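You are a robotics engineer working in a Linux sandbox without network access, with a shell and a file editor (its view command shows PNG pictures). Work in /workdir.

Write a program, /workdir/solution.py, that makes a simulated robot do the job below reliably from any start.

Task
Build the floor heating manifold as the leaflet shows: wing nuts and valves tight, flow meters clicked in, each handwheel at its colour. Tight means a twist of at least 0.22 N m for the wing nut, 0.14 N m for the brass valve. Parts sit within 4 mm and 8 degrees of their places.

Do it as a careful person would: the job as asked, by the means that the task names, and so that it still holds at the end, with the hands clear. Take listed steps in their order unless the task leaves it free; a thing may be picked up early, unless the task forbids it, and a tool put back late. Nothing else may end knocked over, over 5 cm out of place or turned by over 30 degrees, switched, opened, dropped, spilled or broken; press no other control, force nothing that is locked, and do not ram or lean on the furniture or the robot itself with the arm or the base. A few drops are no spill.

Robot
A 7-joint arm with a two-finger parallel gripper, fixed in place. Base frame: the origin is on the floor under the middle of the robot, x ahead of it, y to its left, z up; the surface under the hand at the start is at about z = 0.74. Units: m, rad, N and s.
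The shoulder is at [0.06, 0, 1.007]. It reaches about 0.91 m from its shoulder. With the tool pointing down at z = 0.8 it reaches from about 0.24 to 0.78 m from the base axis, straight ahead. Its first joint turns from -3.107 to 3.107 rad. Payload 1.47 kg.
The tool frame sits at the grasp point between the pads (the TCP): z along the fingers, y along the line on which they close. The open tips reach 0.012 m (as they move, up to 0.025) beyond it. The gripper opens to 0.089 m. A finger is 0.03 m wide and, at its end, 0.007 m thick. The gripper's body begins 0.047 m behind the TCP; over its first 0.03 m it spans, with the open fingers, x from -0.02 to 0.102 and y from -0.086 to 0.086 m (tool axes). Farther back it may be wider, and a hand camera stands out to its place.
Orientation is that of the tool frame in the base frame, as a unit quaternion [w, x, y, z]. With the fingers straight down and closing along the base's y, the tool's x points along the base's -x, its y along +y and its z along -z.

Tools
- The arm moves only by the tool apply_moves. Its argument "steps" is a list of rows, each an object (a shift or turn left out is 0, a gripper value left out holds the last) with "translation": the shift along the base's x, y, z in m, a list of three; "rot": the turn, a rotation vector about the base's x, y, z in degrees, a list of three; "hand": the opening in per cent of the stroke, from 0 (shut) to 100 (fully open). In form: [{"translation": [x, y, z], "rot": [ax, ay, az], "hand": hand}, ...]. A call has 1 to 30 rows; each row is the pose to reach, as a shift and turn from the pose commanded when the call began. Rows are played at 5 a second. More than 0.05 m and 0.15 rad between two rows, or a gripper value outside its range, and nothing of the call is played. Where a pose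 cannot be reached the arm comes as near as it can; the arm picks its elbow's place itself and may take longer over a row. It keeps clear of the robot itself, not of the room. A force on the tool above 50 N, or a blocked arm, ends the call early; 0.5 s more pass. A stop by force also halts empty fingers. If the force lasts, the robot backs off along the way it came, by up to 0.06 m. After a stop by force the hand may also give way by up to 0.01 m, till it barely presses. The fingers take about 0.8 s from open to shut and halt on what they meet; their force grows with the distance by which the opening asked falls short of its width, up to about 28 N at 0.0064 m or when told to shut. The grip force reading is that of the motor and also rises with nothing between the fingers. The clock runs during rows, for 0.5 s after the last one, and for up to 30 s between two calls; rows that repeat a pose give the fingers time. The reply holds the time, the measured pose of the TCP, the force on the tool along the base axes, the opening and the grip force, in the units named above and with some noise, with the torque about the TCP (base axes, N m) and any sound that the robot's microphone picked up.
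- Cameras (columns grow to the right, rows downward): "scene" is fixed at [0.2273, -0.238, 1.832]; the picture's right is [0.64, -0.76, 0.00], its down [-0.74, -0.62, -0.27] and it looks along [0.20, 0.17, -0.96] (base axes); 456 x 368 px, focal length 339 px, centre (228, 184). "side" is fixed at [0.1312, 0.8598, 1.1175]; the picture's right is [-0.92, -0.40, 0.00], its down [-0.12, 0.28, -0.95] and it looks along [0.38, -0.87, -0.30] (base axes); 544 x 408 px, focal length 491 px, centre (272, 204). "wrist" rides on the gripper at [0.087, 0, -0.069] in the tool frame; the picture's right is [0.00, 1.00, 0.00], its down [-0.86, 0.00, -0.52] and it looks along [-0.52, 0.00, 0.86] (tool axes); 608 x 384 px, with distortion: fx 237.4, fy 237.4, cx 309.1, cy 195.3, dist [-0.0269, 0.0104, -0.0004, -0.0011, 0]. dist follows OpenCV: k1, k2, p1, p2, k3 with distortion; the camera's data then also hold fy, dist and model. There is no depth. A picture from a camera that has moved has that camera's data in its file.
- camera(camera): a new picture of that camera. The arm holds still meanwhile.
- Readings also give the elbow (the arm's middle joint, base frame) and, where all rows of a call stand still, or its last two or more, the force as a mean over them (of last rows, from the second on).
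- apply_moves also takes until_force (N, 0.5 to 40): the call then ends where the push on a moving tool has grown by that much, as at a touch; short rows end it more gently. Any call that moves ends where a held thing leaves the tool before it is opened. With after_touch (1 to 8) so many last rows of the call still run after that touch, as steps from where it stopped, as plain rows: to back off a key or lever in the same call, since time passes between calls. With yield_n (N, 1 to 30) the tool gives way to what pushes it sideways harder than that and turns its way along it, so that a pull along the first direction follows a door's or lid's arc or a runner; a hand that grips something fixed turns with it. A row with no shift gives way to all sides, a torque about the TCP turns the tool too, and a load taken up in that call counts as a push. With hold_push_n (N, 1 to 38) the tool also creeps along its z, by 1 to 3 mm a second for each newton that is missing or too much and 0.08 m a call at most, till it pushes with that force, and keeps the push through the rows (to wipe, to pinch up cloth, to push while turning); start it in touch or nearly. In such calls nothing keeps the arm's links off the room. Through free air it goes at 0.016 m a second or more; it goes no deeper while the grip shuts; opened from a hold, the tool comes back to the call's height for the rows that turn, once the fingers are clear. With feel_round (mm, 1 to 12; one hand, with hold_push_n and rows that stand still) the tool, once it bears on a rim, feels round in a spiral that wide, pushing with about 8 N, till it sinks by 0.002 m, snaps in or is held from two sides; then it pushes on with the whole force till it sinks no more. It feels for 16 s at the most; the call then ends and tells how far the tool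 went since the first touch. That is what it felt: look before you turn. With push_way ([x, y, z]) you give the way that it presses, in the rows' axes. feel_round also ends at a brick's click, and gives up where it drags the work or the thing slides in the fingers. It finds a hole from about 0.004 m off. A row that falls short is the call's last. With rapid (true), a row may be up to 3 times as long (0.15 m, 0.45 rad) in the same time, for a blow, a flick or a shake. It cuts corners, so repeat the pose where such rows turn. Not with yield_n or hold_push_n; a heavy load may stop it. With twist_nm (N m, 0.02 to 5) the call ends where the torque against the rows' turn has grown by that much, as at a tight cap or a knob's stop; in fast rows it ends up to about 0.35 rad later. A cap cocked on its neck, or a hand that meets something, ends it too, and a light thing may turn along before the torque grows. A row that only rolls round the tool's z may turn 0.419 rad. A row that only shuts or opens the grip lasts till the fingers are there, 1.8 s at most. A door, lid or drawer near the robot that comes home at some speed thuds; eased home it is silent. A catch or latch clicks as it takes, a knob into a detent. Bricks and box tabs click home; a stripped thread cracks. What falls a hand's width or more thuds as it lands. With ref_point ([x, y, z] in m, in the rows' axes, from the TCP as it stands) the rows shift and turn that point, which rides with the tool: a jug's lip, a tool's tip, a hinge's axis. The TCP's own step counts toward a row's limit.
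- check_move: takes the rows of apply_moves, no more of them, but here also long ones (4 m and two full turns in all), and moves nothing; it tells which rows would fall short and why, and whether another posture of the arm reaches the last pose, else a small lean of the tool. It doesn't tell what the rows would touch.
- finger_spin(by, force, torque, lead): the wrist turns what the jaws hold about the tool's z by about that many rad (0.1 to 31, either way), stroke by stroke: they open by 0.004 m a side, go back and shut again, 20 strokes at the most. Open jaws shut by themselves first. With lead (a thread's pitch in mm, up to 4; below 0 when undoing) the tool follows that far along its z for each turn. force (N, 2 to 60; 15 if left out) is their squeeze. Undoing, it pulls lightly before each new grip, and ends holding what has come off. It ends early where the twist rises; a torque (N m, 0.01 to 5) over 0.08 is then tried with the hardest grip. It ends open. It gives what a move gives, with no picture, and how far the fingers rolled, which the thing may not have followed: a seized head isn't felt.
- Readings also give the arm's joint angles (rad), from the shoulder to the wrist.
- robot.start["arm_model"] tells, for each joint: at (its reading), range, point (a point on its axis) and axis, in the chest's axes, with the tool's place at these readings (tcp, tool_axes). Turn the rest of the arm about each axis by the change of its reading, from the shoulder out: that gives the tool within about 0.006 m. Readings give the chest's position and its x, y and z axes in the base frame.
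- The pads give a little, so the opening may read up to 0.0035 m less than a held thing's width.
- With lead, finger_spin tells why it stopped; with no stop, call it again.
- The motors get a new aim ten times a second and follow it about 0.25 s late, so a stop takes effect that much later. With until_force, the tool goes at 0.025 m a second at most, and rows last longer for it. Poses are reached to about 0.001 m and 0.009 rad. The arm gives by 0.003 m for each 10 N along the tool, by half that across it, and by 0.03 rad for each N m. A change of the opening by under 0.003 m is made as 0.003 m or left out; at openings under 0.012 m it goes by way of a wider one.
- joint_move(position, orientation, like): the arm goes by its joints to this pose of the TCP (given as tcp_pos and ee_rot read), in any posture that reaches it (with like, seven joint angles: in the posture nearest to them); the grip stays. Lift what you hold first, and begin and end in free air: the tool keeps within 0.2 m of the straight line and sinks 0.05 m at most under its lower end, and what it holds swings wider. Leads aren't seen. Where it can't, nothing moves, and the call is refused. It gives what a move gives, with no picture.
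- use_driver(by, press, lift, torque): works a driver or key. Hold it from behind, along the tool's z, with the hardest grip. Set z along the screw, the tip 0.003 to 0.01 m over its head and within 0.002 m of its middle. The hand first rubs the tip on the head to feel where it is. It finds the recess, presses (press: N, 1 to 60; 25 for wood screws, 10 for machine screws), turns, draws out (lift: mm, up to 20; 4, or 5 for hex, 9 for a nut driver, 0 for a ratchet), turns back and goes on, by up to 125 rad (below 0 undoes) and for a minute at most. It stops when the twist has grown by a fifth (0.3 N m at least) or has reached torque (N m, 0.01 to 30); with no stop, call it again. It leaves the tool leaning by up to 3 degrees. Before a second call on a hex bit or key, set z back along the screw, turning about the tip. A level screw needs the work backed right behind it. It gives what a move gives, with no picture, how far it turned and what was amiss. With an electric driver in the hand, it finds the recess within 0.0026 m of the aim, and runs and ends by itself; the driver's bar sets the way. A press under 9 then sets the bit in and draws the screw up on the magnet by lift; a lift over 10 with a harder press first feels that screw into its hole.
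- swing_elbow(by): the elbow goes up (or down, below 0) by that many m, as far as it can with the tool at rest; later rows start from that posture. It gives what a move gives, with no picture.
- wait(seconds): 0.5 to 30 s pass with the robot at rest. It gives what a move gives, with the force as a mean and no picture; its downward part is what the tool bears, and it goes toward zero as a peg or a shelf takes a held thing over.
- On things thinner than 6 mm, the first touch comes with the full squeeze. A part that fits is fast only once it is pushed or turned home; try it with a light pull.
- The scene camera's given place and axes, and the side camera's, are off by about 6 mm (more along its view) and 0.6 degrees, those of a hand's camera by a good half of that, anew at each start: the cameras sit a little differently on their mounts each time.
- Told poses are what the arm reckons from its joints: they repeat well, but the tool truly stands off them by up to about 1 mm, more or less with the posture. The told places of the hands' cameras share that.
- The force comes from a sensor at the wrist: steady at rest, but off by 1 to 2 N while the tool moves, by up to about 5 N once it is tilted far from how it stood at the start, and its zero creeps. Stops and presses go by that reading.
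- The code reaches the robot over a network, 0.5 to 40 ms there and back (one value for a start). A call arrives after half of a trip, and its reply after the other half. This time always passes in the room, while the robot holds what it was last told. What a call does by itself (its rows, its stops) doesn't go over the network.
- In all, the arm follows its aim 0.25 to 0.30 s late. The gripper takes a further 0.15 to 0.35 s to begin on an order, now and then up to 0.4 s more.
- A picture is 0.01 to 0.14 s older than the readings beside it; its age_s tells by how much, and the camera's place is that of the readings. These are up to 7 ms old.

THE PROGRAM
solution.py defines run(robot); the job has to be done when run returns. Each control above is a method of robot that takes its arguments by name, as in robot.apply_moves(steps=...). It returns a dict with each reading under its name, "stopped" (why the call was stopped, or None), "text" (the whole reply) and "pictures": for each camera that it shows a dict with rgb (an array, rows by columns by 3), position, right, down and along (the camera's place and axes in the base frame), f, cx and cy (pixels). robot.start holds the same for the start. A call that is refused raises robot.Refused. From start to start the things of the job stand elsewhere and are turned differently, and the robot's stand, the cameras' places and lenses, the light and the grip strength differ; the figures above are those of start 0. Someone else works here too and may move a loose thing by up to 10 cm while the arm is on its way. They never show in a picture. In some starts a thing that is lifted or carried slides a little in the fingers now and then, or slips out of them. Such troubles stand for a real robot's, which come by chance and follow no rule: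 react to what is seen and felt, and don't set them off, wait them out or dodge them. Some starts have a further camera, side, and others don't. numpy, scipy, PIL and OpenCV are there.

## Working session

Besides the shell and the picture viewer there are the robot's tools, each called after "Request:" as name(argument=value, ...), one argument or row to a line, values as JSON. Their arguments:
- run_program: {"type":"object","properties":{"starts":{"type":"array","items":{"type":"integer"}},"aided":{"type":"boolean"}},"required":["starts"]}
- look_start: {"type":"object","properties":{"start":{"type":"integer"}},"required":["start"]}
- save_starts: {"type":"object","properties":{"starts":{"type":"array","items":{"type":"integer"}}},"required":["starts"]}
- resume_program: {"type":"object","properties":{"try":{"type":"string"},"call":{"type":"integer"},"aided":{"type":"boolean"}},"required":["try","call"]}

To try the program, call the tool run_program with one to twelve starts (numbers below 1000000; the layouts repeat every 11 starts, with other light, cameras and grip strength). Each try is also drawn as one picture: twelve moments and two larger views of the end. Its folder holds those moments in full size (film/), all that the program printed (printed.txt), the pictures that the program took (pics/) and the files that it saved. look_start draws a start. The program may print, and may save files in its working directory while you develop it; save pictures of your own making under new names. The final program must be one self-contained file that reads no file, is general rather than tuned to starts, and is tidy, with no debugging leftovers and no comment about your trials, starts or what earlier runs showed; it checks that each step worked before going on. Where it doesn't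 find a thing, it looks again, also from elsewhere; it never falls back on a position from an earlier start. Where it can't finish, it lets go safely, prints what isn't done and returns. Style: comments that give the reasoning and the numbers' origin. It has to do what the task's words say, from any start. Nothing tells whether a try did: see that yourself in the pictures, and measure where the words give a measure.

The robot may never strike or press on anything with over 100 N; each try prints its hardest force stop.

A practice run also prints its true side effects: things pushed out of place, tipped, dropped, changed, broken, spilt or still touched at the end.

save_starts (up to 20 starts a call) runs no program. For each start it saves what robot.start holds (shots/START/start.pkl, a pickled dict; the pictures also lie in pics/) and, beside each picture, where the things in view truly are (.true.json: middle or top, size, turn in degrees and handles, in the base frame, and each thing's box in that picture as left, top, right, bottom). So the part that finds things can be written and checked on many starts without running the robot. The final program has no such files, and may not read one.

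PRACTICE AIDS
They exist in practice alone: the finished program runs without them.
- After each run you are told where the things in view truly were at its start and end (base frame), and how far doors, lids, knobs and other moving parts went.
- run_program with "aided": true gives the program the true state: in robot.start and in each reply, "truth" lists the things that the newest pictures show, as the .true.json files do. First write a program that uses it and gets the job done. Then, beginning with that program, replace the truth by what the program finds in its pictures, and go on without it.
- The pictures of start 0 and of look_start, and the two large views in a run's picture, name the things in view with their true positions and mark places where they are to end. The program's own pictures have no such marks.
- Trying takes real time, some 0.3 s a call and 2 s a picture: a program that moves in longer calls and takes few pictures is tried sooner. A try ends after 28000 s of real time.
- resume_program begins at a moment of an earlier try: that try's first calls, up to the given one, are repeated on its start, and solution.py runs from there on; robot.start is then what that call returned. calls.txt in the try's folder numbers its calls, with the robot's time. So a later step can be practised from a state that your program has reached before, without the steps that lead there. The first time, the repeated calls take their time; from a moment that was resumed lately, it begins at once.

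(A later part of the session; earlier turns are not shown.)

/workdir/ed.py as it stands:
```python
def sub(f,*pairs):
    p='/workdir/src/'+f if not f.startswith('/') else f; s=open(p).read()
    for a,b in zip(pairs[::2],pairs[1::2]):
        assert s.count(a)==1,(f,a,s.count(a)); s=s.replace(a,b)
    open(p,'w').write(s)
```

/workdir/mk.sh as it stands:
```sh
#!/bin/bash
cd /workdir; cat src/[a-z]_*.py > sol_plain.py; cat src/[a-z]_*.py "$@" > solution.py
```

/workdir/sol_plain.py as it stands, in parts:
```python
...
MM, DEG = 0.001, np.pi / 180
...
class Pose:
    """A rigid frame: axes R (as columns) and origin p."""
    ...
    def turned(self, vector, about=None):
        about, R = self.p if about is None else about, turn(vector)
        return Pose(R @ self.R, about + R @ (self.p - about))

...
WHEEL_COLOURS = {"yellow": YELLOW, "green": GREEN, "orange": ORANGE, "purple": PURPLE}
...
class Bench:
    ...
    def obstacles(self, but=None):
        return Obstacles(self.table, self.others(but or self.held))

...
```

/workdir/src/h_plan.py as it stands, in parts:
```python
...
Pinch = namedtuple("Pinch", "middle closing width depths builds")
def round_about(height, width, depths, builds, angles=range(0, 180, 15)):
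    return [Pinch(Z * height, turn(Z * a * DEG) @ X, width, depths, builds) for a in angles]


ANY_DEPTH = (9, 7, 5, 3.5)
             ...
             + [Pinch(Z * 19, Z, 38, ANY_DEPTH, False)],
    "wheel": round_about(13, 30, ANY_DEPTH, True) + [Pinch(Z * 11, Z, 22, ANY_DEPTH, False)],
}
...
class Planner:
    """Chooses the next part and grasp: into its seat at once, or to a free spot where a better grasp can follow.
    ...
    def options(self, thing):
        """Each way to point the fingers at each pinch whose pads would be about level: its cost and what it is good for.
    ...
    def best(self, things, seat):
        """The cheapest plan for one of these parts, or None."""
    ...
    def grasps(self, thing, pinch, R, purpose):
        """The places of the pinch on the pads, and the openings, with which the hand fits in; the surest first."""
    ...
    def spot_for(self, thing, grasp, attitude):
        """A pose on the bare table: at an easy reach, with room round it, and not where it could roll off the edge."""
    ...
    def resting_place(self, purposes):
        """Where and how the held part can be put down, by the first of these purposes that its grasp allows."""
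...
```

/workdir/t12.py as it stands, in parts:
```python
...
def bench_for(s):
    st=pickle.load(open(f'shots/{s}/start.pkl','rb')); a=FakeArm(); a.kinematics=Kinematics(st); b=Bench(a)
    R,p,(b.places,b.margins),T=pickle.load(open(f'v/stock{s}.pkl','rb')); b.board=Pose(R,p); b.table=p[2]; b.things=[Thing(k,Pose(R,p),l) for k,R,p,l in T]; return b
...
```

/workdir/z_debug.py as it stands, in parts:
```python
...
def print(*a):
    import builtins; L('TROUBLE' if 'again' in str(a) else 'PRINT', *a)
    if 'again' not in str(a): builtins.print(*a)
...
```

```bash
cd /workdir && cat src/i_job.py; cat z_debug.py; cat z_flip.py; cat t12.py
```

```text
# ---------------------------------------------------------------- the job

# Heights in mm: of each part's origin over the table once it is built in, and how far above that it first touches.
SEATED = {"bar": 51, "strap": 68, "nut": 74, "meter": 70.5, "valve": 70, "wheel": 96}
ENTRY = {"bar": 12, "strap": 14, "nut": 8, "meter": 6.5, "valve": 7, "wheel": 12}
PITCH = {"nut": 1.25, "valve": 1.5}
TIGHT = {"nut": 0.22, "valve": 0.14}
FIRM = 36  # N: push fits take up to 35, and the robot stops at 50
# Where a part is tried next if it does not go in: rings 1.3 mm apart, about the play of the ports and holes.
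OFFSETS = [0 * Z] + [turn(Z * (a + 15 * r) * DEG) @ X * 1.3 * r * MM for r in (1, 2) for a in range(0, 360, 60)]


class Job:
    """Builds the manifold in the leaflet's order."""

    def __init__(self, robot):
        self.arm = Arm(robot)
        self.bench = Bench(self.arm)
        self.planner = Planner(self.bench)
        self.taken_from = None  # the held part's pose before it was lifted
        self.in_doubt = False  # something went wrong, and the bench has not been looked at since

    def build(self):
        bench = self.bench
        bench.take_stock()
        red, blue = [self.install(kind, bench.board @ Pose(p=Y * y * MM))
                     for kind, y in (("red bar", BAR_ROW), ("blue bar", -BAR_ROW))]
        for kind, x in product(("strap", "nut"), STUDS):
            self.install(kind, bench.board @ Pose(p=X * x * MM))
        for kind, bar in ("meter", red), ("valve", blue):
            self.measure(bar)
            parts = [self.install(kind, bar.pose @ Pose(p=X * x * MM), bar) for x in STATIONS]
        for colour, valve in zip(bench.colours, parts):
            self.install(f"{colour} wheel", valve.pose, valve)

    def install(self, kind, place, base=None):
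        """Brings a part of this kind to its seat over the place. Whatever goes wrong, it looks again and retries.

        The base is the part that it goes into or onto."""
        bench = self.bench
        seat = Pose(place.R, np.r_[place.p[:2], bench.table + SEATED[family(kind)] * MM])
        for _ in range(20):
            things = []
            try:
                if self.in_doubt:
                    self.let_go()
                    bench.search(kind, self.arm.pose.p)
                    self.in_doubt = False
                things = [t for t in bench.things if t.kind == kind and t.loose]
                self.advance(things, seat, base)
            except (Trouble, self.arm.robot.Refused) as trouble:
                print(f"{kind}: {trouble}; looking again")
                self.in_doubt = True
            for thing in things:
                if not thing.loose:
                    return thing
        raise Hopeless(f"a {kind} could not be built in")

    def advance(self, things, seat, base):
        """Takes the most convenient of these parts one move nearer to the seat, or clears the way to one of them."""
        bench, planner = self.bench, self.planner
        plan = planner.best(things, seat)
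        sweep = None if plan else planner.shove(things)
        if sweep:
            return self.shove(*sweep)
        plan = plan or planner.best(bench.neighbours(things), seat)
        if plan is None:
            bench.forget(things)  # they may have been mismeasured
            raise Trouble("none is in reach")
        plan = self.pick(plan, seat)
        if plan and plan.purpose == "build" and plan.thing in things:
            self.fasten(seat, base)
        if bench.held:
            self.put_down(["lay"] if plan.purpose == "lay" else ["stand", "lay"])

    # ------------------------------------------------------------ fetching

    def shove(self, thing, start, shift):
        """Sweeps a part out of its corner with the shut fingers, and looks where it has come to rest."""
        arm, bench = self.arm, self.bench
        bench.failures.append((thing.middle, start.R))
        arm.fingers(0)
        bench.travel(start.back(HOVER))
        arm.reach(start, 0.7 * MM, pace=5 * MM, until_force=6)
        arm.step(shift, pace=5 * MM, until_force=15)
        arm.step(-0.1 * shift)
        arm.reach(arm.pose.back(HOVER))
        bench.forget([thing])
        bench.search(thing.kind, thing.middle + shift)

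    def pick(self, plan, seat):
        """Takes the part up after a last look at it from close by; returns the plan as it then stands, if any."""
        arm, bench, thing = self.arm, self.bench, plan.thing
        tool = thing.pose @ plan.grasp.tool
        bench.failures.append((thing.middle, tool.R))  # struck out again once the part is in the air
        arm.fingers(plan.grasp.opening)
        bench.travel(tool.back(HOVER))
        if not bench.confirm(thing):
            bench.forget([thing])
            raise Trouble("it is not where it was")
        bench.failures.pop()
        plan = self.planner.best([thing], seat)
        if plan is None:
            return None
        tool, grasp, self.taken_from = thing.pose @ plan.grasp.tool, plan.grasp, thing.pose
        bench.failures.append((thing.middle, tool.R))
        if abs(arm.opening - grasp.opening) > 2 * MM:
            arm.fingers(grasp.opening)
        if norm(turn_vector(tool.R @ arm.pose.R.T)) > 0.3:
            bench.travel(tool.back(HOVER))
        arm.reach(tool.back(30 * MM), 1.2 * MM)
        arm.reach(tool, 0.8 * MM, pace=5 * MM, until_force=6)
        arm.fingers(0)
        # The pads centre the part between them; what the hand is off in the other two directions stays.
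        off = tool.inv()(arm.pose.p) * [1, 0, 1]
        bench.held, bench.grasp = thing, grasp._replace(tool=grasp.tool @ Pose(p=off))
        if not self.holds() or bench.grasp_is_off() or arm.step(Z * 25 * MM, pace=8 * MM) or not self.holds():
            if arm.opening > 2 * MM:
                arm.step(Z * (tool.p[2] - arm.pose.p[2]), pace=2 * MM, until_force=3)
                self.release(grasp.opening)
            bench.forget([thing])
            raise Trouble("it is not in the fingers as it should be")
        bench.failures.pop()
        return plan

    def holds(self):
        """The opening reads up to 3.5 mm less than the width, and a hexagon may turn from its corners to its flats."""
        return -5 * MM < self.arm.opening - self.bench.grasp.width < 4 * MM

    def put_down(self, purposes):
        """Sets the held part on the table; it is lowered till it touches."""
        arm, bench, thing = self.arm, self.bench, self.bench.held
        bench.load_has_slid()
        for _ in range(3):
            goal = self.planner.resting_place(purposes) or self.taken_from
            bench.travel((goal @ bench.grasp.tool).shifted(Z * 28 * MM))
            if arm.opening < 2 * MM:
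                raise Trouble("it has slipped out")
            if not bench.load_has_slid():
                break
        touched = arm.step(-Z * 40 * MM, pace=2 * MM, until_force=3)
        # A part slides by up to 6 mm in the fingers; a touch much earlier than that is on something else.
        if not touched or self.holds() and (arm.pose @ bench.grasp.tool.inv()).p[2] > goal.p[2] + 14 * MM:
            bench.failures.append((goal.p, arm.pose.R))
            raise Trouble("the spot is not free")
        # What leans a little settles on its foot.
        thing.pose = arm.pose @ bench.grasp.tool.inv()
        R = turn(Z * heading(goal.R[:, 0])) if thing.upright else goal.R
        drop = (thing.shape.corners @ R[2]).min() - (thing.shape.corners @ goal.R[2]).min()
        self.release(bench.grasp.opening, Pose(R, np.r_[thing.pose.p[:2], goal.p[2] - drop]))

    def release(self, opening, pose=None):
        """Opens the fingers and draws them back along their length. The pose is the one that the part then takes."""
        arm, bench = self.arm, self.bench
        bench.held.pose, bench.held = pose or arm.pose @ bench.grasp.tool.inv(), None
        arm.fingers(opening)
        arm.reach(arm.pose.back(45 * MM).shifted(Z * 5 * MM), pace=12 * MM)

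    def let_go(self):
        """Frees the hand after something went wrong; what it still holds is put down, or left where it sticks."""
        arm, bench = self.arm, self.bench
        if bench.held and arm.opening < 2 * MM:
            bench.forget([bench.held])
            bench.held = None
        arm.raise_elbow()
        if not bench.held:
            arm.step(-arm.pose.R[:, 2] * 30 * MM, pace=10 * MM)
        elif arm.step(Z * 25 * MM, pace=3 * MM, until_force=10):
            self.release(bench.grasp.opening)
        else:
            self.put_down(["stand", "lay"])

    # ------------------------------------------------------------ fastening

    def measure(self, bar):
        """The ports' places follow from the bar's, which has some play in its saddles."""
        views = [view for x in (-0.05, 0.05) for view in
                 self.bench.gaze(bar.pose((x, 0, 0)), [(0, -25, 0.2), (70 * np.sign(x), -10, 0.2)])]
        for size in 1, 0.3:
            score, _ = fit(bar, views, self.bench.others(bar), size * on_table(2 * MM, 0.01))
        return score

    def fasten(self, seat, base):
        """Builds the held part in; if it does not go, it is still in the hand afterwards.

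        It may have slid down in the fingers on the way, so its height is felt rather than reckoned."""
        arm, bench, thing = self.arm, self.bench, self.bench.held
        kind, self.planner.obstacles = family(thing.kind), bench.obstacles()
        goal = self.planner.seat_for(thing, bench.grasp, seat)
        if goal is None:
            return
        tool, above = goal @ bench.grasp.tool, Z * (ENTRY[kind] + 9) * MM
        bench.travel(tool.shifted(above + Z * 12 * MM))
        if base:
            arm.reach(tool.shifted(above), MM)
            tool = tool.shifted(bench.drift(base, bench.look()))
        engage = {"bar": self.lower, "strap": self.lower, "wheel": self.lower, "meter": self.click}.get(kind, self.start_thread)
        for offset in OFFSETS:
            if not self.holds():
                raise Trouble("it is not in the fingers as it should be")
            arm.reach(tool.shifted(offset + above), 0.6 * MM)
            if engage(kind, tool):
                return self.finish(thing, kind, goal, tool)
            arm.step(Z * ((tool.p + above)[2] - arm.pose.p[2]), pace=3 * MM)
        arm.step(Z * 20 * MM, pace=5 * MM)

    def finish(self, thing, kind, goal, tool):
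        """Makes the engaged part fast and lets go of it. It stays loose until it is known to sit right."""
        arm, bench = self.arm, self.bench
        if kind in PITCH:
            self.tighten(kind, tool)
        thing.loose = kind in ("bar", "strap", "wheel")
        yaw = heading((arm.pose @ bench.grasp.tool.inv()).R[:, 0])
        self.release(bench.grasp.width + 12 * MM, Pose(turn(Z * yaw), goal.p))
        if kind == "wheel":
            self.press_home(thing)
        elif thing.loose:
            if not bench.confirm(thing):
                raise Trouble("it is not to be seen in its place")
            # The task allows 4 mm and 8 degrees; the picture is good to 1 mm and 1 degree.
            thing.loose = norm(thing.pose.p - goal.p) > 3 * MM or norm(turn_vector(thing.pose.R @ goal.R.T)) > 5 * DEG

    def press(self, force, height):
        """Pushes down with this force on what should stop the hand at this height; then takes the load off.

        The arm gives way by 0.55 mm for each newton. At 7 mm a second the stop comes some 4 N late."""
        arm = self.arm
        arm.step(Z * (height - 2 * MM - arm.pose.p[2]), pace=1.4 * MM, until_force=2)
        aim = height - (4 + 0.6 * force) * MM
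        stopped, text = arm.step(Z * (aim - arm.pose.p[2]), pace=1.4 * MM, until_force=force), arm.text
        if not stopped:
            arm.step(Z * (arm.pose.p[2] - aim))
        return text

    def lower(self, kind, tool):
        """The 9 N are a bar's weight and a light push; a wheel is pushed as hard as the pads can be trusted to hold."""
        self.press(18 if kind == "wheel" else 9, tool.p[2])
        return self.arm.pose.p[2] < tool.p[2] + (ENTRY[kind] - 3.5) * MM

    def click(self, kind, tool):
        return "snap" in self.press(FIRM, tool.p[2])

    def press_home(self, wheel):
        """A wheel can slip in the pads before it is home, so the shut fingertips press on it and feel its height."""
        arm = self.arm
        arm.fingers(0)
        top = Pose(arm.pose.R, wheel.pose(Z * 22 * MM)).back(fingertip(0))
        arm.reach(top.back(14 * MM), MM)
        self.press(FIRM, top.p[2])
        wheel.loose = abs(arm.pose.p[2] - top.p[2]) > 2.5 * MM
        arm.reach(top.back(30 * MM))
        if wheel.loose:
            raise Trouble("it does not sit on its valve")

    def start_thread(self, kind, tool):
        """Turns the part under a light push; a thread that has caught then holds against a pull."""
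        arm = self.arm
        arm.step(-Z * 17 * MM, pace=MM, until_force=2)
        arm.step(spin=-Z * (2.6 - arm.joints[6]), hold_push_n=4)
        arm.step(Z * 4.5 * MM, pace=1.5 * MM)
        if arm.force[2] < -2.5:
            arm.step(-Z * 2.7 * MM)
            return True
        arm.step(Z * 4 * MM)
        arm.step(spin=Z * (arm.joints[6] + 2.1))
        return False

    def tighten(self, kind, tool):
        """Half turns, after which both the wings and the hexagon lie in the pads as before.

        Once the twist rises, it goes on in small steps to twice what is asked, as the reading includes some friction."""
        arm = self.arm
        for _ in range(20):
            arm.fingers(0.052 if kind == "nut" else 0.036)
            too_high = arm.pose.p[2] - tool.p[2] - (ENTRY[kind] - 1) * MM  # the part had slid down in the fingers
            if too_high > MM:
                arm.step(-Z * too_high, pace=2 * MM, until_force=5)
            arm.step(spin=Z * np.pi)
            arm.fingers(0)
            if arm.step(-Z * PITCH[kind] * MM / 2, -Z * np.pi, twist_nm=TIGHT[kind]):
                for _ in range(24):
                    if arm.joints[6] > 2.9:
                        break
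                    arm.step(spin=-Z * 2 * DEG)
                    if arm.torque[2] > 2 * TIGHT[kind]:
                        return
        raise Hopeless(f"a {kind} does not get tight")

    # ------------------------------------------------------------ ending

    def stand_clear(self):
        """Puts down what the hand may still hold, and lifts the hand well away from everything."""
        arm, bench = self.arm, self.bench
        try:
            if bench.held:
                self.let_go()
            arm.reach(bench.raised(arm.pose, 0.25)[0] or arm.pose)
        except (Trouble, self.arm.robot.Refused) as trouble:
            print(f"The hand is not clear: {trouble}.")

    def undone(self):
        done = [thing.kind for thing in self.bench.things if not thing.loose]
        return [f"{count - done.count(kind)} x {kind}" for kind, count in PARTS.items()
                if kind != "rack" and done.count(kind) < count]


def run(robot):
    job = Job(robot)
    try:
        job.build()
    except (Trouble, Hopeless, robot.Refused) as trouble:
        print(f"Giving up: {trouble}.")
    job.stand_clear()
    print(f"Not built in: {', '.join(job.undone())}." if job.undone() else "The manifold is complete.")


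# ---- debugging only
import sys as _sys, time as _time, pickle as _pickle, traceback as _tb
_log = open('log.txt', 'w'); _S = {'n': 0, 'pic': 0, 'truth': None, 'job': None, 't': 0}
def L(*a):
    _log.write(' '.join(map(str, a)) + '\n'); _log.flush()
def _f(v, k=1000, d=1): return '[' + ' '.join(('%.' + str(d) + 'f') % (x * k) for x in v) + ']'
def _b(p):
    b = getattr(_S['job'].bench, 'board', None) if _S['job'] else None
    return _f(b.inv()(p) if b else p)
_SKIP = ('t', 'tcp_pos', 'ee_rot', 'contact_force', 'wrist_torque', 'opening', 'grasp_force', 'joint angles', 'elbow', 'chest position', 'chest axes', "joints allow a turn about the tool's z of", 'mean force')
_T = []
class _Robot:
    def __init__(s, r): s.r = r; s.start = r.start; s.Refused = r.Refused
    def __getattr__(s, name):
        def call(**kw):
            f = _sys._getframe(1); who = []
            while f and len(who) < 3:
                if f.f_code.co_name not in ('step', 'wrapped', '<listcomp>'): who.append(f.f_code.co_name)
                f = f.f_back
            try: r = getattr(s.r, name)(**kw)
            except s.Refused as e:
                L('   REFUSED', name, e); raise
            _S['n'] += 1
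            if r.get('truth'): _S['truth'] = r['truth']
            if name == 'camera':
                _S['pic'] += 1; L('  #%d pic %d' % (_S['n'], _S['pic']), '<'.join(who))
                j = _S['job']
                if r.get('truth') and j and j.bench.held:
                    h = j.bench.held; m = (j.arm.pose @ j.bench.grasp.tool.inv())(h.shape.middle)
                    for t in (r['truth']['things'] if isinstance(r['truth'], dict) else r['truth']):
                        if norm(np.array(t['centre']) - m) < 0.02: L('     truth in tool', _f(j.arm.pose.R.T @ (np.array(t['centre']) - m)), 'tilt', t['tilt'], 'believed %.0f' % (np.arccos((j.arm.pose @ j.bench.grasp.tool.inv()).R[2, 2]) / DEG))
                if r.get('truth'): _T.append((_S['pic'], r['truth']))
                return r
            _S['t'] = r['t']
            extra = ' / '.join(x[:110] for x in r['text'].split('\n') if x.split(':')[0] not in _SKIP and 'changed by as much' not in x)
            L('  #%d t%.0f' % (_S['n'], r['t']), '<'.join(who), {k: v for k, v in kw.items() if k not in ('steps', 'position', 'orientation', 'like')} or '', _b(np.array(r['tcp_pos'])), 'q7 %.2f' % r['joint angles'][6] if not r['stopped'] or 'until_force' in kw or 'twist_nm' in kw else _f(r['joint angles'], 1), 'F', _f(r['contact_force'], 1), 'Tz %.2f' % r['wrist_torque'][2], 'o %.1f' % (r['opening'] * 1000), 'STOP' if r['stopped'] else '', extra)
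            return r
        return call
def _wrap(cls, name, say):
    f = getattr(cls, name)
    def wrapped(self, *a, **k):
        t0 = _time.process_time()
        try: r = f(self, *a, **k)
        except (Trouble, Hopeless) as e:
            L(name, 'TROUBLE', e); raise
        L(name, say(self, a, r), '(%.1fs)' % (_time.process_time() - t0)); return r
    setattr(cls, name, wrapped)
def _th(t): return '%s %s tilt %.0f' % (t.kind, _b(t.middle), np.arccos(np.clip(t.pose.R[2, 2], -1, 1)) / DEG)
_wrap(Planner, 'best', lambda s, a, p: p and '%s cost %.1f w %.1f open %.1f %s' % (_th(p.thing), p.cost, p.grasp.width * 1000, p.grasp.opening * 1000, p.purpose))
_wrap(Bench, 'confirm', lambda s, a, r: '%s %s score %.2f seen %.2f' % (_th(a[0]), r, *_S['fit']))
_wrap(Bench, 'update', lambda s, a, r: 'missing %s; ' % s.missing() + '; '.join(_th(t) + ' %.2f' % getattr(t, 'score', 0) for t in s.things if t.loose))
_wrap(Bench, 'take_stock', lambda s, a, r: 'board %s %.2f mount %s colours %s' % (_f(s.board.p), heading(s.board.R[:, 0]) / DEG, _f(s.mount.p), s.colours))
_wrap(Job, 'install', lambda s, a, r: 'DONE %s t=%.0f' % (_th(r), _S['t']))
_wrap(Job, 'measure', lambda s, a, r: '%s yaw %.2f score %.2f' % (_th(a[0]), heading(s.bench.board.R.T @ a[0].pose.R[:, 0]) / DEG, r))
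_wrap(Bench, 'drift', lambda s, a, r: '%s score %.2f seen %.2f' % (_f(s.board.R.T @ r), *_S['fit']))
_wrap(Bench, 'grasp_is_off', lambda s, a, r: '%s %.2f' % (r, max(_S['fits'][-3:])))
_wrap(Bench, 'load_has_slid', lambda s, a, r: '%s %s' % (r, ' '.join('%.2f' % x for x in _S['fits'][-3:])))
_wrap(Planner, 'resting_place', lambda s, a, r: r and '%s tilt %.0f' % (_b(r.p), np.arccos(np.clip(r.R[2, 2], -1, 1)) / DEG))
def print(*a):
    import builtins; L('TROUBLE' if 'again' in str(a) else 'PRINT', *a)
    if 'again' not in str(a): builtins.print(*a)
_fit0 = fit
def fit(*a, **k):
    _S['fit'] = _fit0(*a, **k); _S.setdefault('fits', []).append(_S['fit'][0]); return _S['fit']
_look0 = Bench.look; _views = []
def _look(s):
    v = _look0(s)
    _views.append(dict(n=_S['n'], pic=_S['pic'], camera=(v.camera.R, v.camera.p), tool=(v.tool.R, v.tool.p), opening=v.opening, f=v.f, centre=v.centre, dist=v.dist, colour=s.table_colour,
        things=[(t.kind, t.pose.R, t.pose.p, t.loose, t is s.held) for t in s.things], grasp=s.held and (s.grasp.tool.R, s.grasp.tool.p, s.grasp.width), who=_sys._getframe(1).f_code.co_name))
    return v
Bench.look = _look
_init0 = Job.__init__
def _init(s, robot):
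    _init0(s, robot); _S['job'] = s
Job.__init__ = _init
_run0 = run
def run(robot):
    try: _run0(_Robot(robot))
    except Exception: print(_tb.format_exc()[-500:]); L(_tb.format_exc())
    _pickle.dump(_views, open('views.pkl', 'wb')); _pickle.dump(_T, open('truth.pkl', 'wb')); print('end t=%.0f calls %d cpu %.0f' % (_S['t'], _S['n'], _time.process_time()))
def _build(self):
    b=self.bench; b.take_stock()
    for c in WHEEL_COLOURS:
        w=[t for t in b.things if t.kind==c+' wheel'][0]; seat=b.board@Pose(p=(0,-0.052,0.096))
        w.pose=w.pose.turned(X*np.pi,w.middle)
        try:
            for k in range(4):
                if w.upright: break
                self.advance([w],seat,None)
            p=self.planner.best([w],seat); self.arm.fingers(p.grasp.opening); b.travel((w.pose@p.grasp.tool).back(HOVER)); b.confirm(w); L('FLIPPED',c,_S['pic'])
        except Trouble as e:
            L('TROUBLE',e); self.let_go()
Job.build=_build
from plan import *
import time,sys
from dbg import stack
class FakeArm: pass
def bench_for(s):
    st=pickle.load(open(f'shots/{s}/start.pkl','rb')); a=FakeArm(); a.kinematics=Kinematics(st); b=Bench(a)
    R,p,(b.places,b.margins),T=pickle.load(open(f'v/stock{s}.pkl','rb')); b.board=Pose(R,p); b.table=p[2]; b.things=[Thing(k,Pose(R,p),l) for k,R,p,l in T]; return b
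def seats(board):
    P=lambda *p: board@Pose(p=np.array(p)*MM)
    return [('red bar',P(0,52,51)),('blue bar',P(0,-52,51))]+[('strap',P(x,0,68)) for x in STUDS]+[('nut',P(x,0,74)) for x in STUDS]+[('meter',P(x,52,70.5)) for x in STATIONS]+[('valve',P(x,-52,70)) for x in STATIONS]+[(c+' wheel',P(x,-52,96)) for c,x in zip(WHEEL_COLOURS,STATIONS)]
def simulate(b,verbose=True):
    pl=Planner(b); out=[]; t0=time.time(); fails=0
    for kind,seat in seats(b.board):
        o=kind[:5]+':'
        for k in range(5):
            ts=[t for t in b.things if t.kind==kind and t.loose]; p=pl.best(ts,seat)
            if not p:
                sh=pl.shove(ts)
                if not sh: o+=' FAIL'; fails+=1; break
                o+=' shove(%d,h%.0f)'%(heading(b.board.R.T@sh[2])/DEG,1000*(sh[1](hand(0).corners)[:,2].min()-b.table)); sh[0].pose=sh[0].pose.shifted(sh[2]*0.9); continue
            pl.obstacles=b.obstacles(p.thing); b.held,b.grasp=p.thing,p.grasp; goal=pl.seat_for(p.thing,p.grasp,seat) if p.purpose=='build' else pl.resting_place(['lay'] if p.purpose=='lay' else ['stand','lay']); b.held=None
            p.thing.pose=goal; o+=' %.1f'%p.cost+('@%d,%d'%tuple(b.board.inv()(goal.p)[:2]*100) if p.purpose=='stand' else '')
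            if p.purpose=='build': p.thing.loose=False; break
            if p.thing.upright: p.thing.pose=Pose(turn(Z*heading(goal.R[:,0])),np.r_[goal.p[:2],b.table+(0 if family(kind) not in('bar','strap') else goal.p[2]-b.table)])
        out.append(o)
    return '%.0fs '%(time.time()-t0)+'; '.join(out)
def one(s): print(s,simulate(bench_for(s)),flush=True)
if __name__=='__main__':
    from multiprocessing import Pool
    with Pool(2) as p: p.map(one,[int(a) for a in sys.argv[1:]] or range(11),1)
```

```bash
cd /workdir && cat plan.py | head -20; ./mk.sh; cat > /tmp/x1.py <<'EOF'
from t12 import *
b=bench_for(3); pl=Planner(b)
w=[t for t in b.things if t.kind=='green wheel'][0]; seat=b.board@Pose(p=(0,-0.052,0.096))
w.pose=w.pose.turned(X*np.pi,w.middle)
ops=sorted(pl.options(w),key=lambda o:o[0]); print(len(ops), set(o[2] for o in ops))
pl.obstacles=b.obstacles(w)
n=0
for cost,thing,purpose,pinch,R in ops:
    g=list(islice(pl.grasps(thing,pinch,R,purpose),1))
    if g:
        n+=1
        if n<6: print(cost,purpose,np.arccos(-R[2,2])/DEG,g[0][0],pl.spot_for(w,g[0][1],g[0][2]))
print(n)
EOF
OMP_NUM_THREADS=1 PYTHONPATH=. python3 /tmp/x1.py
```

```text
from sol_plain import *
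import pickle
COL={TABLE:(60,60,60),WOOD:(140,190,220),STEEL:(170,170,170),GLASS:(220,200,200),PAPER:(250,250,250),BRASS:(30,150,200),RED:(0,0,220),BLUE:(220,60,0),YELLOW:(0,230,230),GREEN:(0,170,0),ORANGE:(0,120,255),PURPLE:(200,0,150)}
def planimg(things,board,sc=0.62,xr=(-0.52,0.56),yr=(-0.36,0.27),extra=[]):
    W,H=int((xr[1]-xr[0])*1000*sc),int((yr[1]-yr[0])*1000*sc); im=np.full((H,W,3),(70,90,110),'u1'); bi=board.inv()
    def px(p):
        q=bi(p); return np.stack([(q[...,0]-xr[0])*1000*sc,(yr[1]-q[...,1])*1000*sc],-1)
    pcs=[(t.pose(h.points),m) for t in things for h,m in zip(t.shape.hulls,t.shape.materials)]+extra
    for P,m in sorted(pcs,key=lambda x:x[0][:,2].max()):
        h=cv2.convexHull((px(P)*16).astype('i4')); cv2.fillConvexPoly(im,h,COL[m],cv2.LINE_AA,4); cv2.polylines(im,[h],True,(0,0,0),1,cv2.LINE_AA,4)
    c=px(np.array([0.06,0,0.74]))
    for r in 0.2,0.4,0.6,0.7: cv2.circle(im,tuple(c.astype(int)),int(r*1000*sc),(0,255,255),1,cv2.LINE_AA)
    return im
def layout(s):
    T=[Thing(k,Pose(R,p),k not in('board','rack')) for k,R,p in pickle.load(open(f'v/things{s}.pkl','rb'))]
    return T,T[0].pose
if __name__=='__main__':
    from dbg import stack
    ims=[]
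    for s in range(11):Traceback (most recent call last):
  File "/tmp/x1.py", line 1, in <module>
    from t12 import *
  File "/workdir/t12.py", line 1, in <module>
    from plan import *
  File "/workdir/plan.py", line 1, in <module>
    from sol_plain import *
  File "/workdir/sol_plain.py", line 5, in <module>
    import cv2
ModuleNotFoundError: No module named 'cv2'
```

```bash
cd /workdir && echo $PYTHONPATH; OMP_NUM_THREADS=1 PYTHONPATH=.:$PYTHONPATH python3 /tmp/x1.py
```

```text
504 {'lay'}
0
```

```bash
cd /workdir && cat ed.py && cat > /tmp/e1.py <<'EOF'
from ed import sub
sub('h_plan.py','''    "wheel": round_about(13, 30, ANY_DEPTH, True) + [Pinch(Z * 11, Z, 22, ANY_DEPTH, False)],''',
'''    "wheel": round_about(13, 30, ANY_DEPTH, True) + round_about(6, 30, ANY_DEPTH, False, range(0, 180, 45))
             + [Pinch(Z * 11, Z, 22, ANY_DEPTH, False)],''')
EOF
python3 /tmp/e1.py; ./mk.sh; cat > /tmp/x1.py <<'EOF'
from t12 import *
for s in (3,5):
  b=bench_for(s); pl=Planner(b)
  for c in WHEEL_COLOURS:
    w=[t for t in b.things if t.kind==c+' wheel'][0]; seat=b.board@Pose(p=(0,-0.052,0.096))
    w.pose=w.pose.turned(X*np.pi,w.middle); o=c; t0=time.time()
    for k in range(4):
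        p=pl.best([w],seat)
        if not p: o+=' NONE'; break
        o+=' %s %.1f tilt %.0f;'%(p.purpose,p.cost,np.arccos(-(w.pose@p.grasp.tool).R[2,2])/DEG)
        if p.purpose=='build': break
        b.held,b.grasp=w,p.grasp; b.arm.pose=w.pose@p.grasp.tool; w.pose=pl.resting_place(['lay'] if p.purpose=='lay' else ['stand','lay']); b.held=None
        if w.upright: w.pose=Pose(np.eye(3),np.r_[w.pose.p[:2],b.table])
    print(o,'%.0fs'%(time.time()-t0))
EOF
OMP_NUM_THREADS=1 python3 /tmp/x1.py
```

```text
def sub(f,*pairs):
    p='/workdir/src/'+f if not f.startswith('/') else f; s=open(p).read()
    for a,b in zip(pairs[::2],pairs[1::2]):
        assert s.count(a)==1,(f,a,s.count(a)); s=s.replace(a,b)
    open(p,'w').write(s)
yellow lay 21.5 tilt 20; stand 11.8 tilt 10; build 0.0 tilt 0; 3s
green lay 21.5 tilt 20; stand 11.8 tilt 10; build 0.0 tilt 0; 3s
orange lay 21.8 tilt 25; stand 11.7 tilt 10; build 0.0 tilt 0; 7s
purple lay 21.6 tilt 25; stand 12.6 tilt 15; build 0.0 tilt 0; 9s
yellow lay 21.6 tilt 20; stand 11.7 tilt 10; build 0.0 tilt 0; 4s
green lay 21.5 tilt 20; stand 11.7 tilt 10; build 0.0 tilt 0; 3s
orange lay 21.6 tilt 20; stand 11.7 tilt 10; build 0.0 tilt 0; 3s
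purple lay 21.7 tilt 25; stand 12.0 tilt 15; build 0.0 tilt 0; 11s
```

```bash
cd /workdir && ./mk.sh z_debug.py z_flip.py; wc -l solution.py
```

```text
1745 solution.py
```

Request:
run_program(
  starts=[113,115],
  aided=true,
)

```text
start 113: the program ran to its end; ended at 424 s after 244 calls; force stops 0; side effects: none; picture: runs/024_start113/film.png
truly, at the start (base frame, m): blue return bar middle [0.176, 0.527, 0.762], turned 35.0 degrees; red supply bar middle [0.157, 0.682, 0.762], turned 42.0 degrees; clamp strap middle [0.191, 0.331, 0.747], turned 58.0 degrees; clamp strap middle [0.308, 0.187, 0.747], turned 75.0 degrees; yellow handwheel middle [0.618, 0.046, 0.751], turned -69.0 degrees; green handwheel middle [0.48, 0.132, 0.751], turned -33.0 degrees; orange handwheel middle [0.715, -0.011, 0.751], turned 133.0 degrees; purple handwheel middle [0.529, 0.054, 0.751], turned 16.0 degrees; wing nut middle [0.422, 0.086, 0.748], turned 147.0 degrees; wing nut middle [0.484, -0.003, 0.748], turned -179.0 degrees; brass valve middle [0.545, 0.171, 0.751], turned -142.0 degrees; flow meter middle [0.583, 0.283, 0.752], turned 162.0 degrees; brass valve middle [0.603, 0.175, 0.768], turned -45.0 degrees; flow meter middle [0.742, 0.275, 0.752], turned 150.0 degrees; brass valve middle [0.641, 0.136, 0.768], turned -45.0 degrees; flow meter middle [0.684, 0.179, 0.777], turned -45.0 degrees
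truly, at the end (base frame, m): blue return bar middle [0.176, 0.527, 0.762], turned 35.0 degrees; red supply bar middle [0.157, 0.682, 0.762], turned 42.0 degrees; clamp strap middle [0.191, 0.331, 0.747], turned 58.0 degrees; clamp strap middle [0.308, 0.187, 0.747], turned 75.0 degrees; yellow handwheel middle [0.583, -0.032, 0.751], turned -31.0 degrees; green handwheel middle [0.653, -0.104, 0.751], turned -75.0 degrees; orange handwheel middle [0.728, -0.174, 0.751], turned 0.0 degrees; purple handwheel middle [0.585, 0.11, 0.751], turned -120.0 degrees; wing nut middle [0.422, 0.086, 0.748], turned 147.0 degrees; wing nut middle [0.484, -0.003, 0.748], turned -179.0 degrees; brass valve middle [0.545, 0.171, 0.751], turned -142.0 degrees; flow meter middle [0.583, 0.283, 0.752], turned 162.0 degrees; brass valve middle [0.603, 0.175, 0.768], turned -45.0 degrees; flow meter middle [0.742, 0.275, 0.752], turned 150.0 degrees; brass valve middle [0.641, 0.136, 0.768], turned -45.0 degrees; flow meter middle [0.684, 0.179, 0.777], turned -45.0 degrees
Not built in: 1 x red bar, 1 x blue bar, 2 x strap, 1 x yellow wheel, 1 x green wheel, 1 x orange wheel, 1 x purple wheel, 4 x meter, 4 x valve, 2 x nut.
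end t=424 calls 242 cpu 88

start 115: the program ran to its end; ended at 279 s after 151 calls; force stops 0; side effects: none; picture: runs/024_start115/film.png
truly, at the start (base frame, m): blue return bar middle [0.285, 0.652, 0.762], turned 44.0 degrees; red supply bar middle [0.275, 0.801, 0.762], turned -126.0 degrees; clamp strap middle [0.221, 0.485, 0.747], turned -42.0 degrees; clamp strap middle [0.436, 0.224, 0.747], turned 39.0 degrees; yellow handwheel middle [0.586, 0.118, 0.751], turned -39.0 degrees; green handwheel middle [0.572, 0.191, 0.751], turned 149.0 degrees; orange handwheel middle [0.66, -0.01, 0.751], turned 15.0 degrees; purple handwheel middle [0.627, 0.16, 0.751], turned -150.0 degrees; wing nut middle [0.538, 0.138, 0.748], turned 34.0 degrees; wing nut middle [0.536, 0.049, 0.748], turned 88.0 degrees; brass valve middle [0.606, 0.237, 0.751], turned 44.0 degrees; flow meter middle [0.667, 0.364, 0.752], turned -175.0 degrees; brass valve middle [0.674, 0.245, 0.768], turned -45.0 degrees; flow meter middle [0.716, 0.288, 0.777], turned -45.0 degrees; brass valve middle [0.698, 0.137, 0.751], turned 52.0 degrees; flow meter middle [0.754, 0.25, 0.777], turned -45.0 degrees
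truly, at the end (base frame, m): blue return bar middle [0.285, 0.652, 0.762], turned 44.0 degrees; red supply bar middle [0.275, 0.801, 0.762], turned -126.0 degrees; clamp strap middle [0.221, 0.485, 0.747], turned -42.0 degrees; clamp strap middle [0.436, 0.224, 0.747], turned 39.0 degrees; yellow handwheel middle [0.611, 0.042, 0.751], turned -40.0 degrees; green handwheel middle [0.717, -0.076, 0.755], turned 144.0 degrees; orange handwheel middle [0.628, 0.073, 0.751], turned -146.0 degrees; purple handwheel middle [0.656, 0.002, 0.751], turned -22.0 degrees; wing nut middle [0.538, 0.138, 0.748], turned 34.0 degrees; wing nut middle [0.536, 0.049, 0.748], turned 88.0 degrees; brass valve middle [0.606, 0.237, 0.751], turned 44.0 degrees; flow meter middle [0.667, 0.364, 0.752], turned -175.0 degrees; brass valve middle [0.674, 0.245, 0.768], turned -45.0 degrees; flow meter middle [0.716, 0.288, 0.777], turned -45.0 degrees; brass valve middle [0.698, 0.137, 0.751], turned 52.0 degrees; flow meter middle [0.754, 0.25, 0.777], turned -45.0 degrees
Not built in: 1 x red bar, 1 x blue bar, 2 x strap, 1 x yellow wheel, 1 x green wheel, 1 x orange wheel, 1 x purple wheel, 4 x meter, 4 x valve, 2 x nut.
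end t=279 calls 151 cpu 70
```

```bash
cd /workdir && grep -E "FLIPPED|TROUBLE|^best|^confirm|^resting|load_has|^update" runs/024_start113/log.txt | cut -c1-150; echo; grep -E "FLIPPED|TROUBLE|^best|^confirm|^resting|load_has|^update" runs/024_start115/log.txt | cut -c1-150; cat rv2.py
```

```text
update missing {}; rack [321.0 55.0 8.0] tilt 0 0.99; red bar [-380.4 68.3 22.5] tilt 0 0.75; blue bar [-257.5 -27.5 22.5] tilt 0 0.80; strap [75.6 -1
best yellow wheel [394.4 -55.9 11.0] tilt 180 cost 21.5 w 30.0 open 44.0 lay (1.6s)
confirm yellow wheel [396.5 -53.1 11.0] tilt 180 True score 0.79 seen 1.00 (0.1s)
best yellow wheel [396.5 -53.1 11.0] tilt 180 cost 21.5 w 30.0 open 44.0 lay (1.5s)
  #34 pic 15 look<_look<load_has_slid
load_has_slid False 0.33 0.52 0.55 (0.1s)
resting_place [425.0 -135.0 14.8] tilt 90 (0.0s)
  #38 pic 16 look<_look<load_has_slid
load_has_slid False 0.63 0.74 0.76 (0.1s)
best yellow wheel [417.5 -127.6 14.8] tilt 90 cost 11.8 w 30.0 open 44.0 stand (0.9s)
confirm yellow wheel [412.9 -123.1 14.8] tilt 90 True score 0.85 seen 1.00 (0.1s)
best yellow wheel [412.9 -123.1 14.8] tilt 90 cost 11.8 w 30.0 open 44.0 stand (0.8s)
  #54 pic 19 look<_look<load_has_slid
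load_has_slid True 0.46 0.60 0.67 (0.1s)
resting_place [425.0 -135.0 14.8] tilt 90 (0.0s)
  #58 pic 20 look<_look<load_has_slid
load_has_slid False 0.78 0.78 0.79 (0.1s)
best yellow wheel [418.2 -126.6 14.8] tilt 90 cost 11.8 w 30.0 open 44.0 stand (0.9s)
confirm yellow wheel [412.9 -121.8 14.8] tilt 90 True score 0.88 seen 1.00 (0.1s)
best yellow wheel [412.9 -121.8 14.8] tilt 90 cost 11.8 w 30.0 open 44.0 stand (0.9s)
  #72 pic 23 look<_look<load_has_slid
load_has_slid True 0.56 0.70 0.77 (0.1s)
resting_place [425.0 -135.0 3.8] tilt 15 (0.0s)
  #76 pic 24 look<_look<load_has_slid
load_has_slid False 0.78 0.85 0.85 (0.1s)
best yellow wheel [425.0 -135.6 11.0] tilt 0 cost 0.0 w 30.0 open 44.0 build (0.1s)
confirm yellow wheel [424.8 -135.1 11.0] tilt 0 True score 0.75 seen 1.00 (0.1s)
FLIPPED yellow 25
best green wheel [236.8 -92.1 11.0] tilt 180 cost 21.5 w 30.0 open 44.0 lay (1.7s)
confirm green wheel [238.9 -89.1 11.0] tilt 180 True score 1.01 seen 1.00 (0.1s)
best green wheel [238.9 -89.1 11.0] tilt 180 cost 21.5 w 30.0 open 44.0 lay (1.6s)
  #95 pic 28 look<_look<load_has_slid
load_has_slid False 0.70 0.91 0.94 (0.1s)
resting_place [525.0 -135.0 14.8] tilt 90 (0.0s)
  #111 pic 29 look<_look<load_has_slid
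load_has_slid True 0.73 0.91 0.95 (0.1s)
resting_place [525.0 -135.0 14.8] tilt 90 (0.0s)
  #115 pic 30 look<_look<load_has_slid
load_has_slid False 0.96 0.96 0.96 (0.1s)
best green wheel [518.6 -125.2 14.8] tilt 90 cost 11.8 w 30.0 open 44.0 stand (0.9s)
confirm green wheel [517.0 -120.7 14.8] tilt 90 True score 0.96 seen 1.00 (0.1s)
best green wheel [517.0 -120.7 14.8] tilt 90 cost 11.8 w 30.0 open 44.0 stand (0.8s)
  #129 pic 33 look<_look<load_has_slid
load_has_slid False 0.73 0.82 0.86 (0.1s)
resting_place [525.0 -135.0 3.8] tilt 15 (0.0s)
  #133 pic 34 look<_look<load_has_slid
load_has_slid False 0.79 0.82 0.84 (0.1s)
best green wheel [525.0 -134.8 11.0] tilt 0 cost 0.0 w 30.0 open 44.0 build (0.0s)
confirm green wheel [525.5 -137.5 11.0] tilt 0 True score 0.98 seen 1.00 (0.1s)
FLIPPED green 35
best orange wheel [503.3 -27.4 11.0] tilt 180 cost 21.9 w 30.0 open 44.0 lay (8.2s)
confirm orange wheel [504.1 -27.7 11.0] tilt 180 True score 0.88 seen 1.00 (0.1s)
best orange wheel [504.1 -27.7 11.0] tilt 180 cost 21.9 w 30.0 open 44.0 lay (8.0s)
  #152 pic 38 look<_look<load_has_slid
load_has_slid False 0.47 0.52 0.53 (0.1s)
resting_place [-100.0 165.0 15.0] tilt 90 (0.4s)
  #156 pic 39 look<_look<load_has_slid
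load_has_slid False 0.71 0.82 0.82 (0.1s)
best orange wheel [-109.5 168.4 14.9] tilt 90 cost 11.8 w 30.0 open 44.0 stand (1.0s)
confirm orange wheel [-113.4 168.6 14.9] tilt 90 True score 0.97 seen 1.00 (0.1s)
best orange wheel [-113.4 168.6 14.9] tilt 90 cost 11.7 w 30.0 open 44.0 stand (0.9s)
  #172 pic 42 look<_look<load_has_slid
load_has_slid False 0.73 0.78 0.82 (0.1s)
resting_place [625.0 -135.0 3.1] tilt 12 (0.2s)
  #176 pic 43 look<_look<load_has_slid
load_has_slid False 0.72 0.83 0.89 (0.1s)
best orange wheel [625.9 -135.9 11.0] tilt 0 cost 0.0 w 30.0 open 44.0 build (0.0s)
confirm orange wheel [627.9 -134.2 11.0] tilt 0 True score 0.57 seen 1.00 (0.1s)
FLIPPED orange 44
best purple wheel [325.7 -113.5 11.0] tilt 180 cost 21.7 w 30.0 open 44.0 lay (8.3s)
confirm purple wheel [326.7 -112.8 11.0] tilt 180 True score 0.97 seen 1.00 (0.1s)
best purple wheel [326.7 -112.8 11.0] tilt 180 cost 21.7 w 30.0 open 44.0 lay (8.4s)
  #195 pic 47 look<_look<load_has_slid
load_has_slid False 1.00 1.02 1.02 (0.1s)
resting_place [350.0 -85.0 15.0] tilt 91 (0.1s)
  #199 pic 48 look<_look<load_has_slid
load_has_slid False 0.73 0.93 0.94 (0.1s)
best purple wheel [360.7 -87.1 14.9] tilt 91 cost 12.0 w 30.0 open 44.0 stand (3.0s)
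confirm purple wheel [367.1 -88.3 14.9] tilt 91 True score 0.98 seen 1.00 (0.1s)
best purple wheel [367.1 -88.3 14.9] tilt 91 cost 12.0 w 30.0 open 44.0 stand (3.0s)
  #213 pic 51 look<_look<load_has_slid
load_has_slid False 0.73 0.85 0.89 (0.1s)
resting_place [325.0 -35.0 3.1] tilt 12 (0.2s)
  #233 pic 52 look<_look<load_has_slid
load_has_slid False 0.85 0.85 0.86 (0.1s)
best purple wheel [325.8 -35.5 11.0] tilt 0 cost 0.0 w 30.0 open 44.0 build (0.1s)
confirm purple wheel [325.3 -34.1 11.0] tilt 0 True score 0.96 seen 1.00 (0.1s)
FLIPPED purple 53

update missing {}; rack [320.6 54.5 8.0] tilt 0 0.98; red bar [-382.2 136.2 22.5] tilt 0 0.81; blue bar [-269.5 37.8 22.5] tilt 0 0.78; strap [139.5 -
best yellow wheel [320.8 -127.3 11.0] tilt 180 cost 21.6 w 30.0 open 44.0 lay (2.1s)
confirm yellow wheel [320.6 -125.5 11.0] tilt 180 True score 0.78 seen 1.00 (0.1s)
best yellow wheel [320.6 -125.5 11.0] tilt 180 cost 21.6 w 30.0 open 44.0 lay (2.2s)
TROUBLE it is not in the fingers as it should be
best green wheel [259.4 -85.3 11.0] tilt 180 cost 21.5 w 30.0 open 44.0 lay (2.0s)
confirm green wheel [261.1 -84.2 11.0] tilt 180 True score 0.96 seen 1.00 (0.1s)
best green wheel [261.1 -84.2 11.0] tilt 180 cost 21.6 w 30.0 open 44.0 lay (2.4s)
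  #50 pic 17 look<_look<load_has_slid
load_has_slid False 0.73 0.97 0.98 (0.1s)
resting_place [400.0 -185.0 15.2] tilt 90 (0.4s)
  #54 pic 18 look<_look<load_has_slid
load_has_slid False 0.83 0.98 0.99 (0.1s)
TROUBLE the spot is not free
  #57 pic 19 look<_look<load_has_slid
load_has_slid False 0.80 0.97 0.98 (0.1s)
resting_place [550.0 -185.0 15.0] tilt 90 (0.6s)
  #61 pic 20 look<_look<load_has_slid
load_has_slid False 0.81 0.96 0.97 (0.1s)
best orange wheel [463.0 -165.5 11.0] tilt 180 cost 21.6 w 30.0 open 44.0 lay (1.7s)
confirm orange wheel [464.3 -165.3 11.0] tilt 180 True score 0.65 seen 1.00 (0.1s)
best orange wheel [464.3 -165.3 11.0] tilt 180 cost 21.6 w 30.0 open 44.0 lay (1.6s)
  #75 pic 23 look<_look<load_has_slid
load_has_slid False 0.33 0.55 0.56 (0.1s)
resting_place [375.0 -135.0 15.1] tilt 90 (0.1s)
  #79 pic 24 look<_look<load_has_slid
load_has_slid False 0.73 0.87 0.87 (0.1s)
best orange wheel [371.0 -123.6 15.1] tilt 90 cost 11.7 w 30.0 open 44.0 stand (1.0s)
confirm orange wheel [370.3 -119.4 15.1] tilt 90 True score 0.79 seen 1.00 (0.1s)
best orange wheel [370.3 -119.4 15.1] tilt 90 cost 11.7 w 30.0 open 44.0 stand (1.0s)
  #93 pic 27 look<_look<load_has_slid
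load_has_slid True 0.40 0.60 0.64 (0.1s)
resting_place [375.0 -135.0 1.6] tilt 6 (0.1s)
  #97 pic 28 look<_look<load_has_slid
load_has_slid False 0.79 0.92 0.89 (0.1s)
best orange wheel [375.2 -134.9 11.0] tilt 0 cost 0.0 w 30.0 open 44.0 build (0.1s)
confirm orange wheel [382.3 -131.3 11.0] tilt 0 True score 0.72 seen 1.00 (0.1s)
FLIPPED orange 29
best purple wheel [319.9 -68.6 11.0] tilt 180 cost 21.7 w 30.0 open 44.0 lay (7.4s)
confirm purple wheel [320.0 -68.0 11.0] tilt 180 True score 0.85 seen 1.00 (0.1s)
best purple wheel [320.0 -68.0 11.0] tilt 180 cost 21.7 w 30.0 open 44.0 lay (6.8s)
  #116 pic 32 look<_look<load_has_slid
load_has_slid False 0.62 0.79 0.80 (0.1s)
resting_place [450.0 -160.0 15.0] tilt 90 (0.2s)
  #120 pic 33 look<_look<load_has_slid
load_has_slid False 0.82 0.95 0.96 (0.2s)
best purple wheel [446.6 -149.5 15.0] tilt 90 cost 12.0 w 30.0 open 44.0 stand (3.5s)
confirm purple wheel [443.7 -145.6 15.0] tilt 90 True score 0.94 seen 1.00 (0.1s)
best purple wheel [443.7 -145.6 15.0] tilt 90 cost 12.0 w 30.0 open 44.0 stand (3.3s)
  #134 pic 36 look<_look<load_has_slid
load_has_slid False 0.75 0.95 0.96 (0.1s)
resting_place [225.0 -85.0 3.1] tilt 12 (0.0s)
  #138 pic 37 look<_look<load_has_slid
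load_has_slid True 0.81 1.02 1.03 (0.1s)
resting_place [450.0 -160.0 3.1] tilt 12 (0.2s)
  #142 pic 38 look<_look<load_has_slid
load_has_slid False 0.95 1.01 1.01 (0.1s)
best purple wheel [451.2 -160.2 11.0] tilt 0 cost 0.0 w 30.0 open 44.0 build (0.0s)
confirm purple wheel [450.9 -160.8 11.0] tilt 0 True score 0.99 seen 1.00 (0.1s)
FLIPPED purple 39
from rv import *
# rv2.py z|w run:pic ...
ims=[]; zoom=sys.argv[1]=='z'; C={}
for a in sys.argv[2:]:
    r,n=a.split(':'); D=C.setdefault(r,None) or load(r if '_' in r else '*_start'+r); C[r]=D
    v,T,h=view(D[int(n)],False)
    im=draw(v,[t for t in T if t.kind not in('leaflet',)],3 if zoom else 1 if len(sys.argv)>3 else 2)
    if zoom: im=cv2.resize(im[450:1050,612:1212],(400,400),interpolation=cv2.INTER_AREA)
    im=np.ascontiguousarray(im); cv2.putText(im,a.split('start')[-1]+' '+D[int(n)]['who'],(5,20),0,0.7,(0,0,255),2); ims.append(im)
c=3 if zoom else 2
stack([ims[i:i+c] for i in range(0,len(ims),c)])
```

```bash
cd /workdir && ls runs/024_start113/pics | head -5; python3 - <<'EOF'
import cv2,glob,numpy as np
def pic(r,n):
    f=sorted(glob.glob(f'runs/{r}/pics/*wrist.png')); f=[x for x in f if '/000_' not in x]
    im=cv2.imread(f[n-1]); c=im[130:330,204:404]; c=cv2.resize(c,(300,300),interpolation=cv2.INTER_CUBIC); cv2.putText(c,f'{r[-3:]}:{n}',(5,20),0,0.6,(0,0,255),2); return c
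A='024_start113';B='024_start115'
rows=[[pic(A,n) for n in (13,25,35,44)],[pic(A,n) for n in (53,17,31,49)],[pic(B,n) for n in (15,29,39,25)]]
cv2.imwrite('v/a.png',np.vstack([np.hstack(r) for r in rows]))
EOF
```

```text
000_scene.json
000_scene.png
000_side.json
000_side.png
000_wrist.json
```

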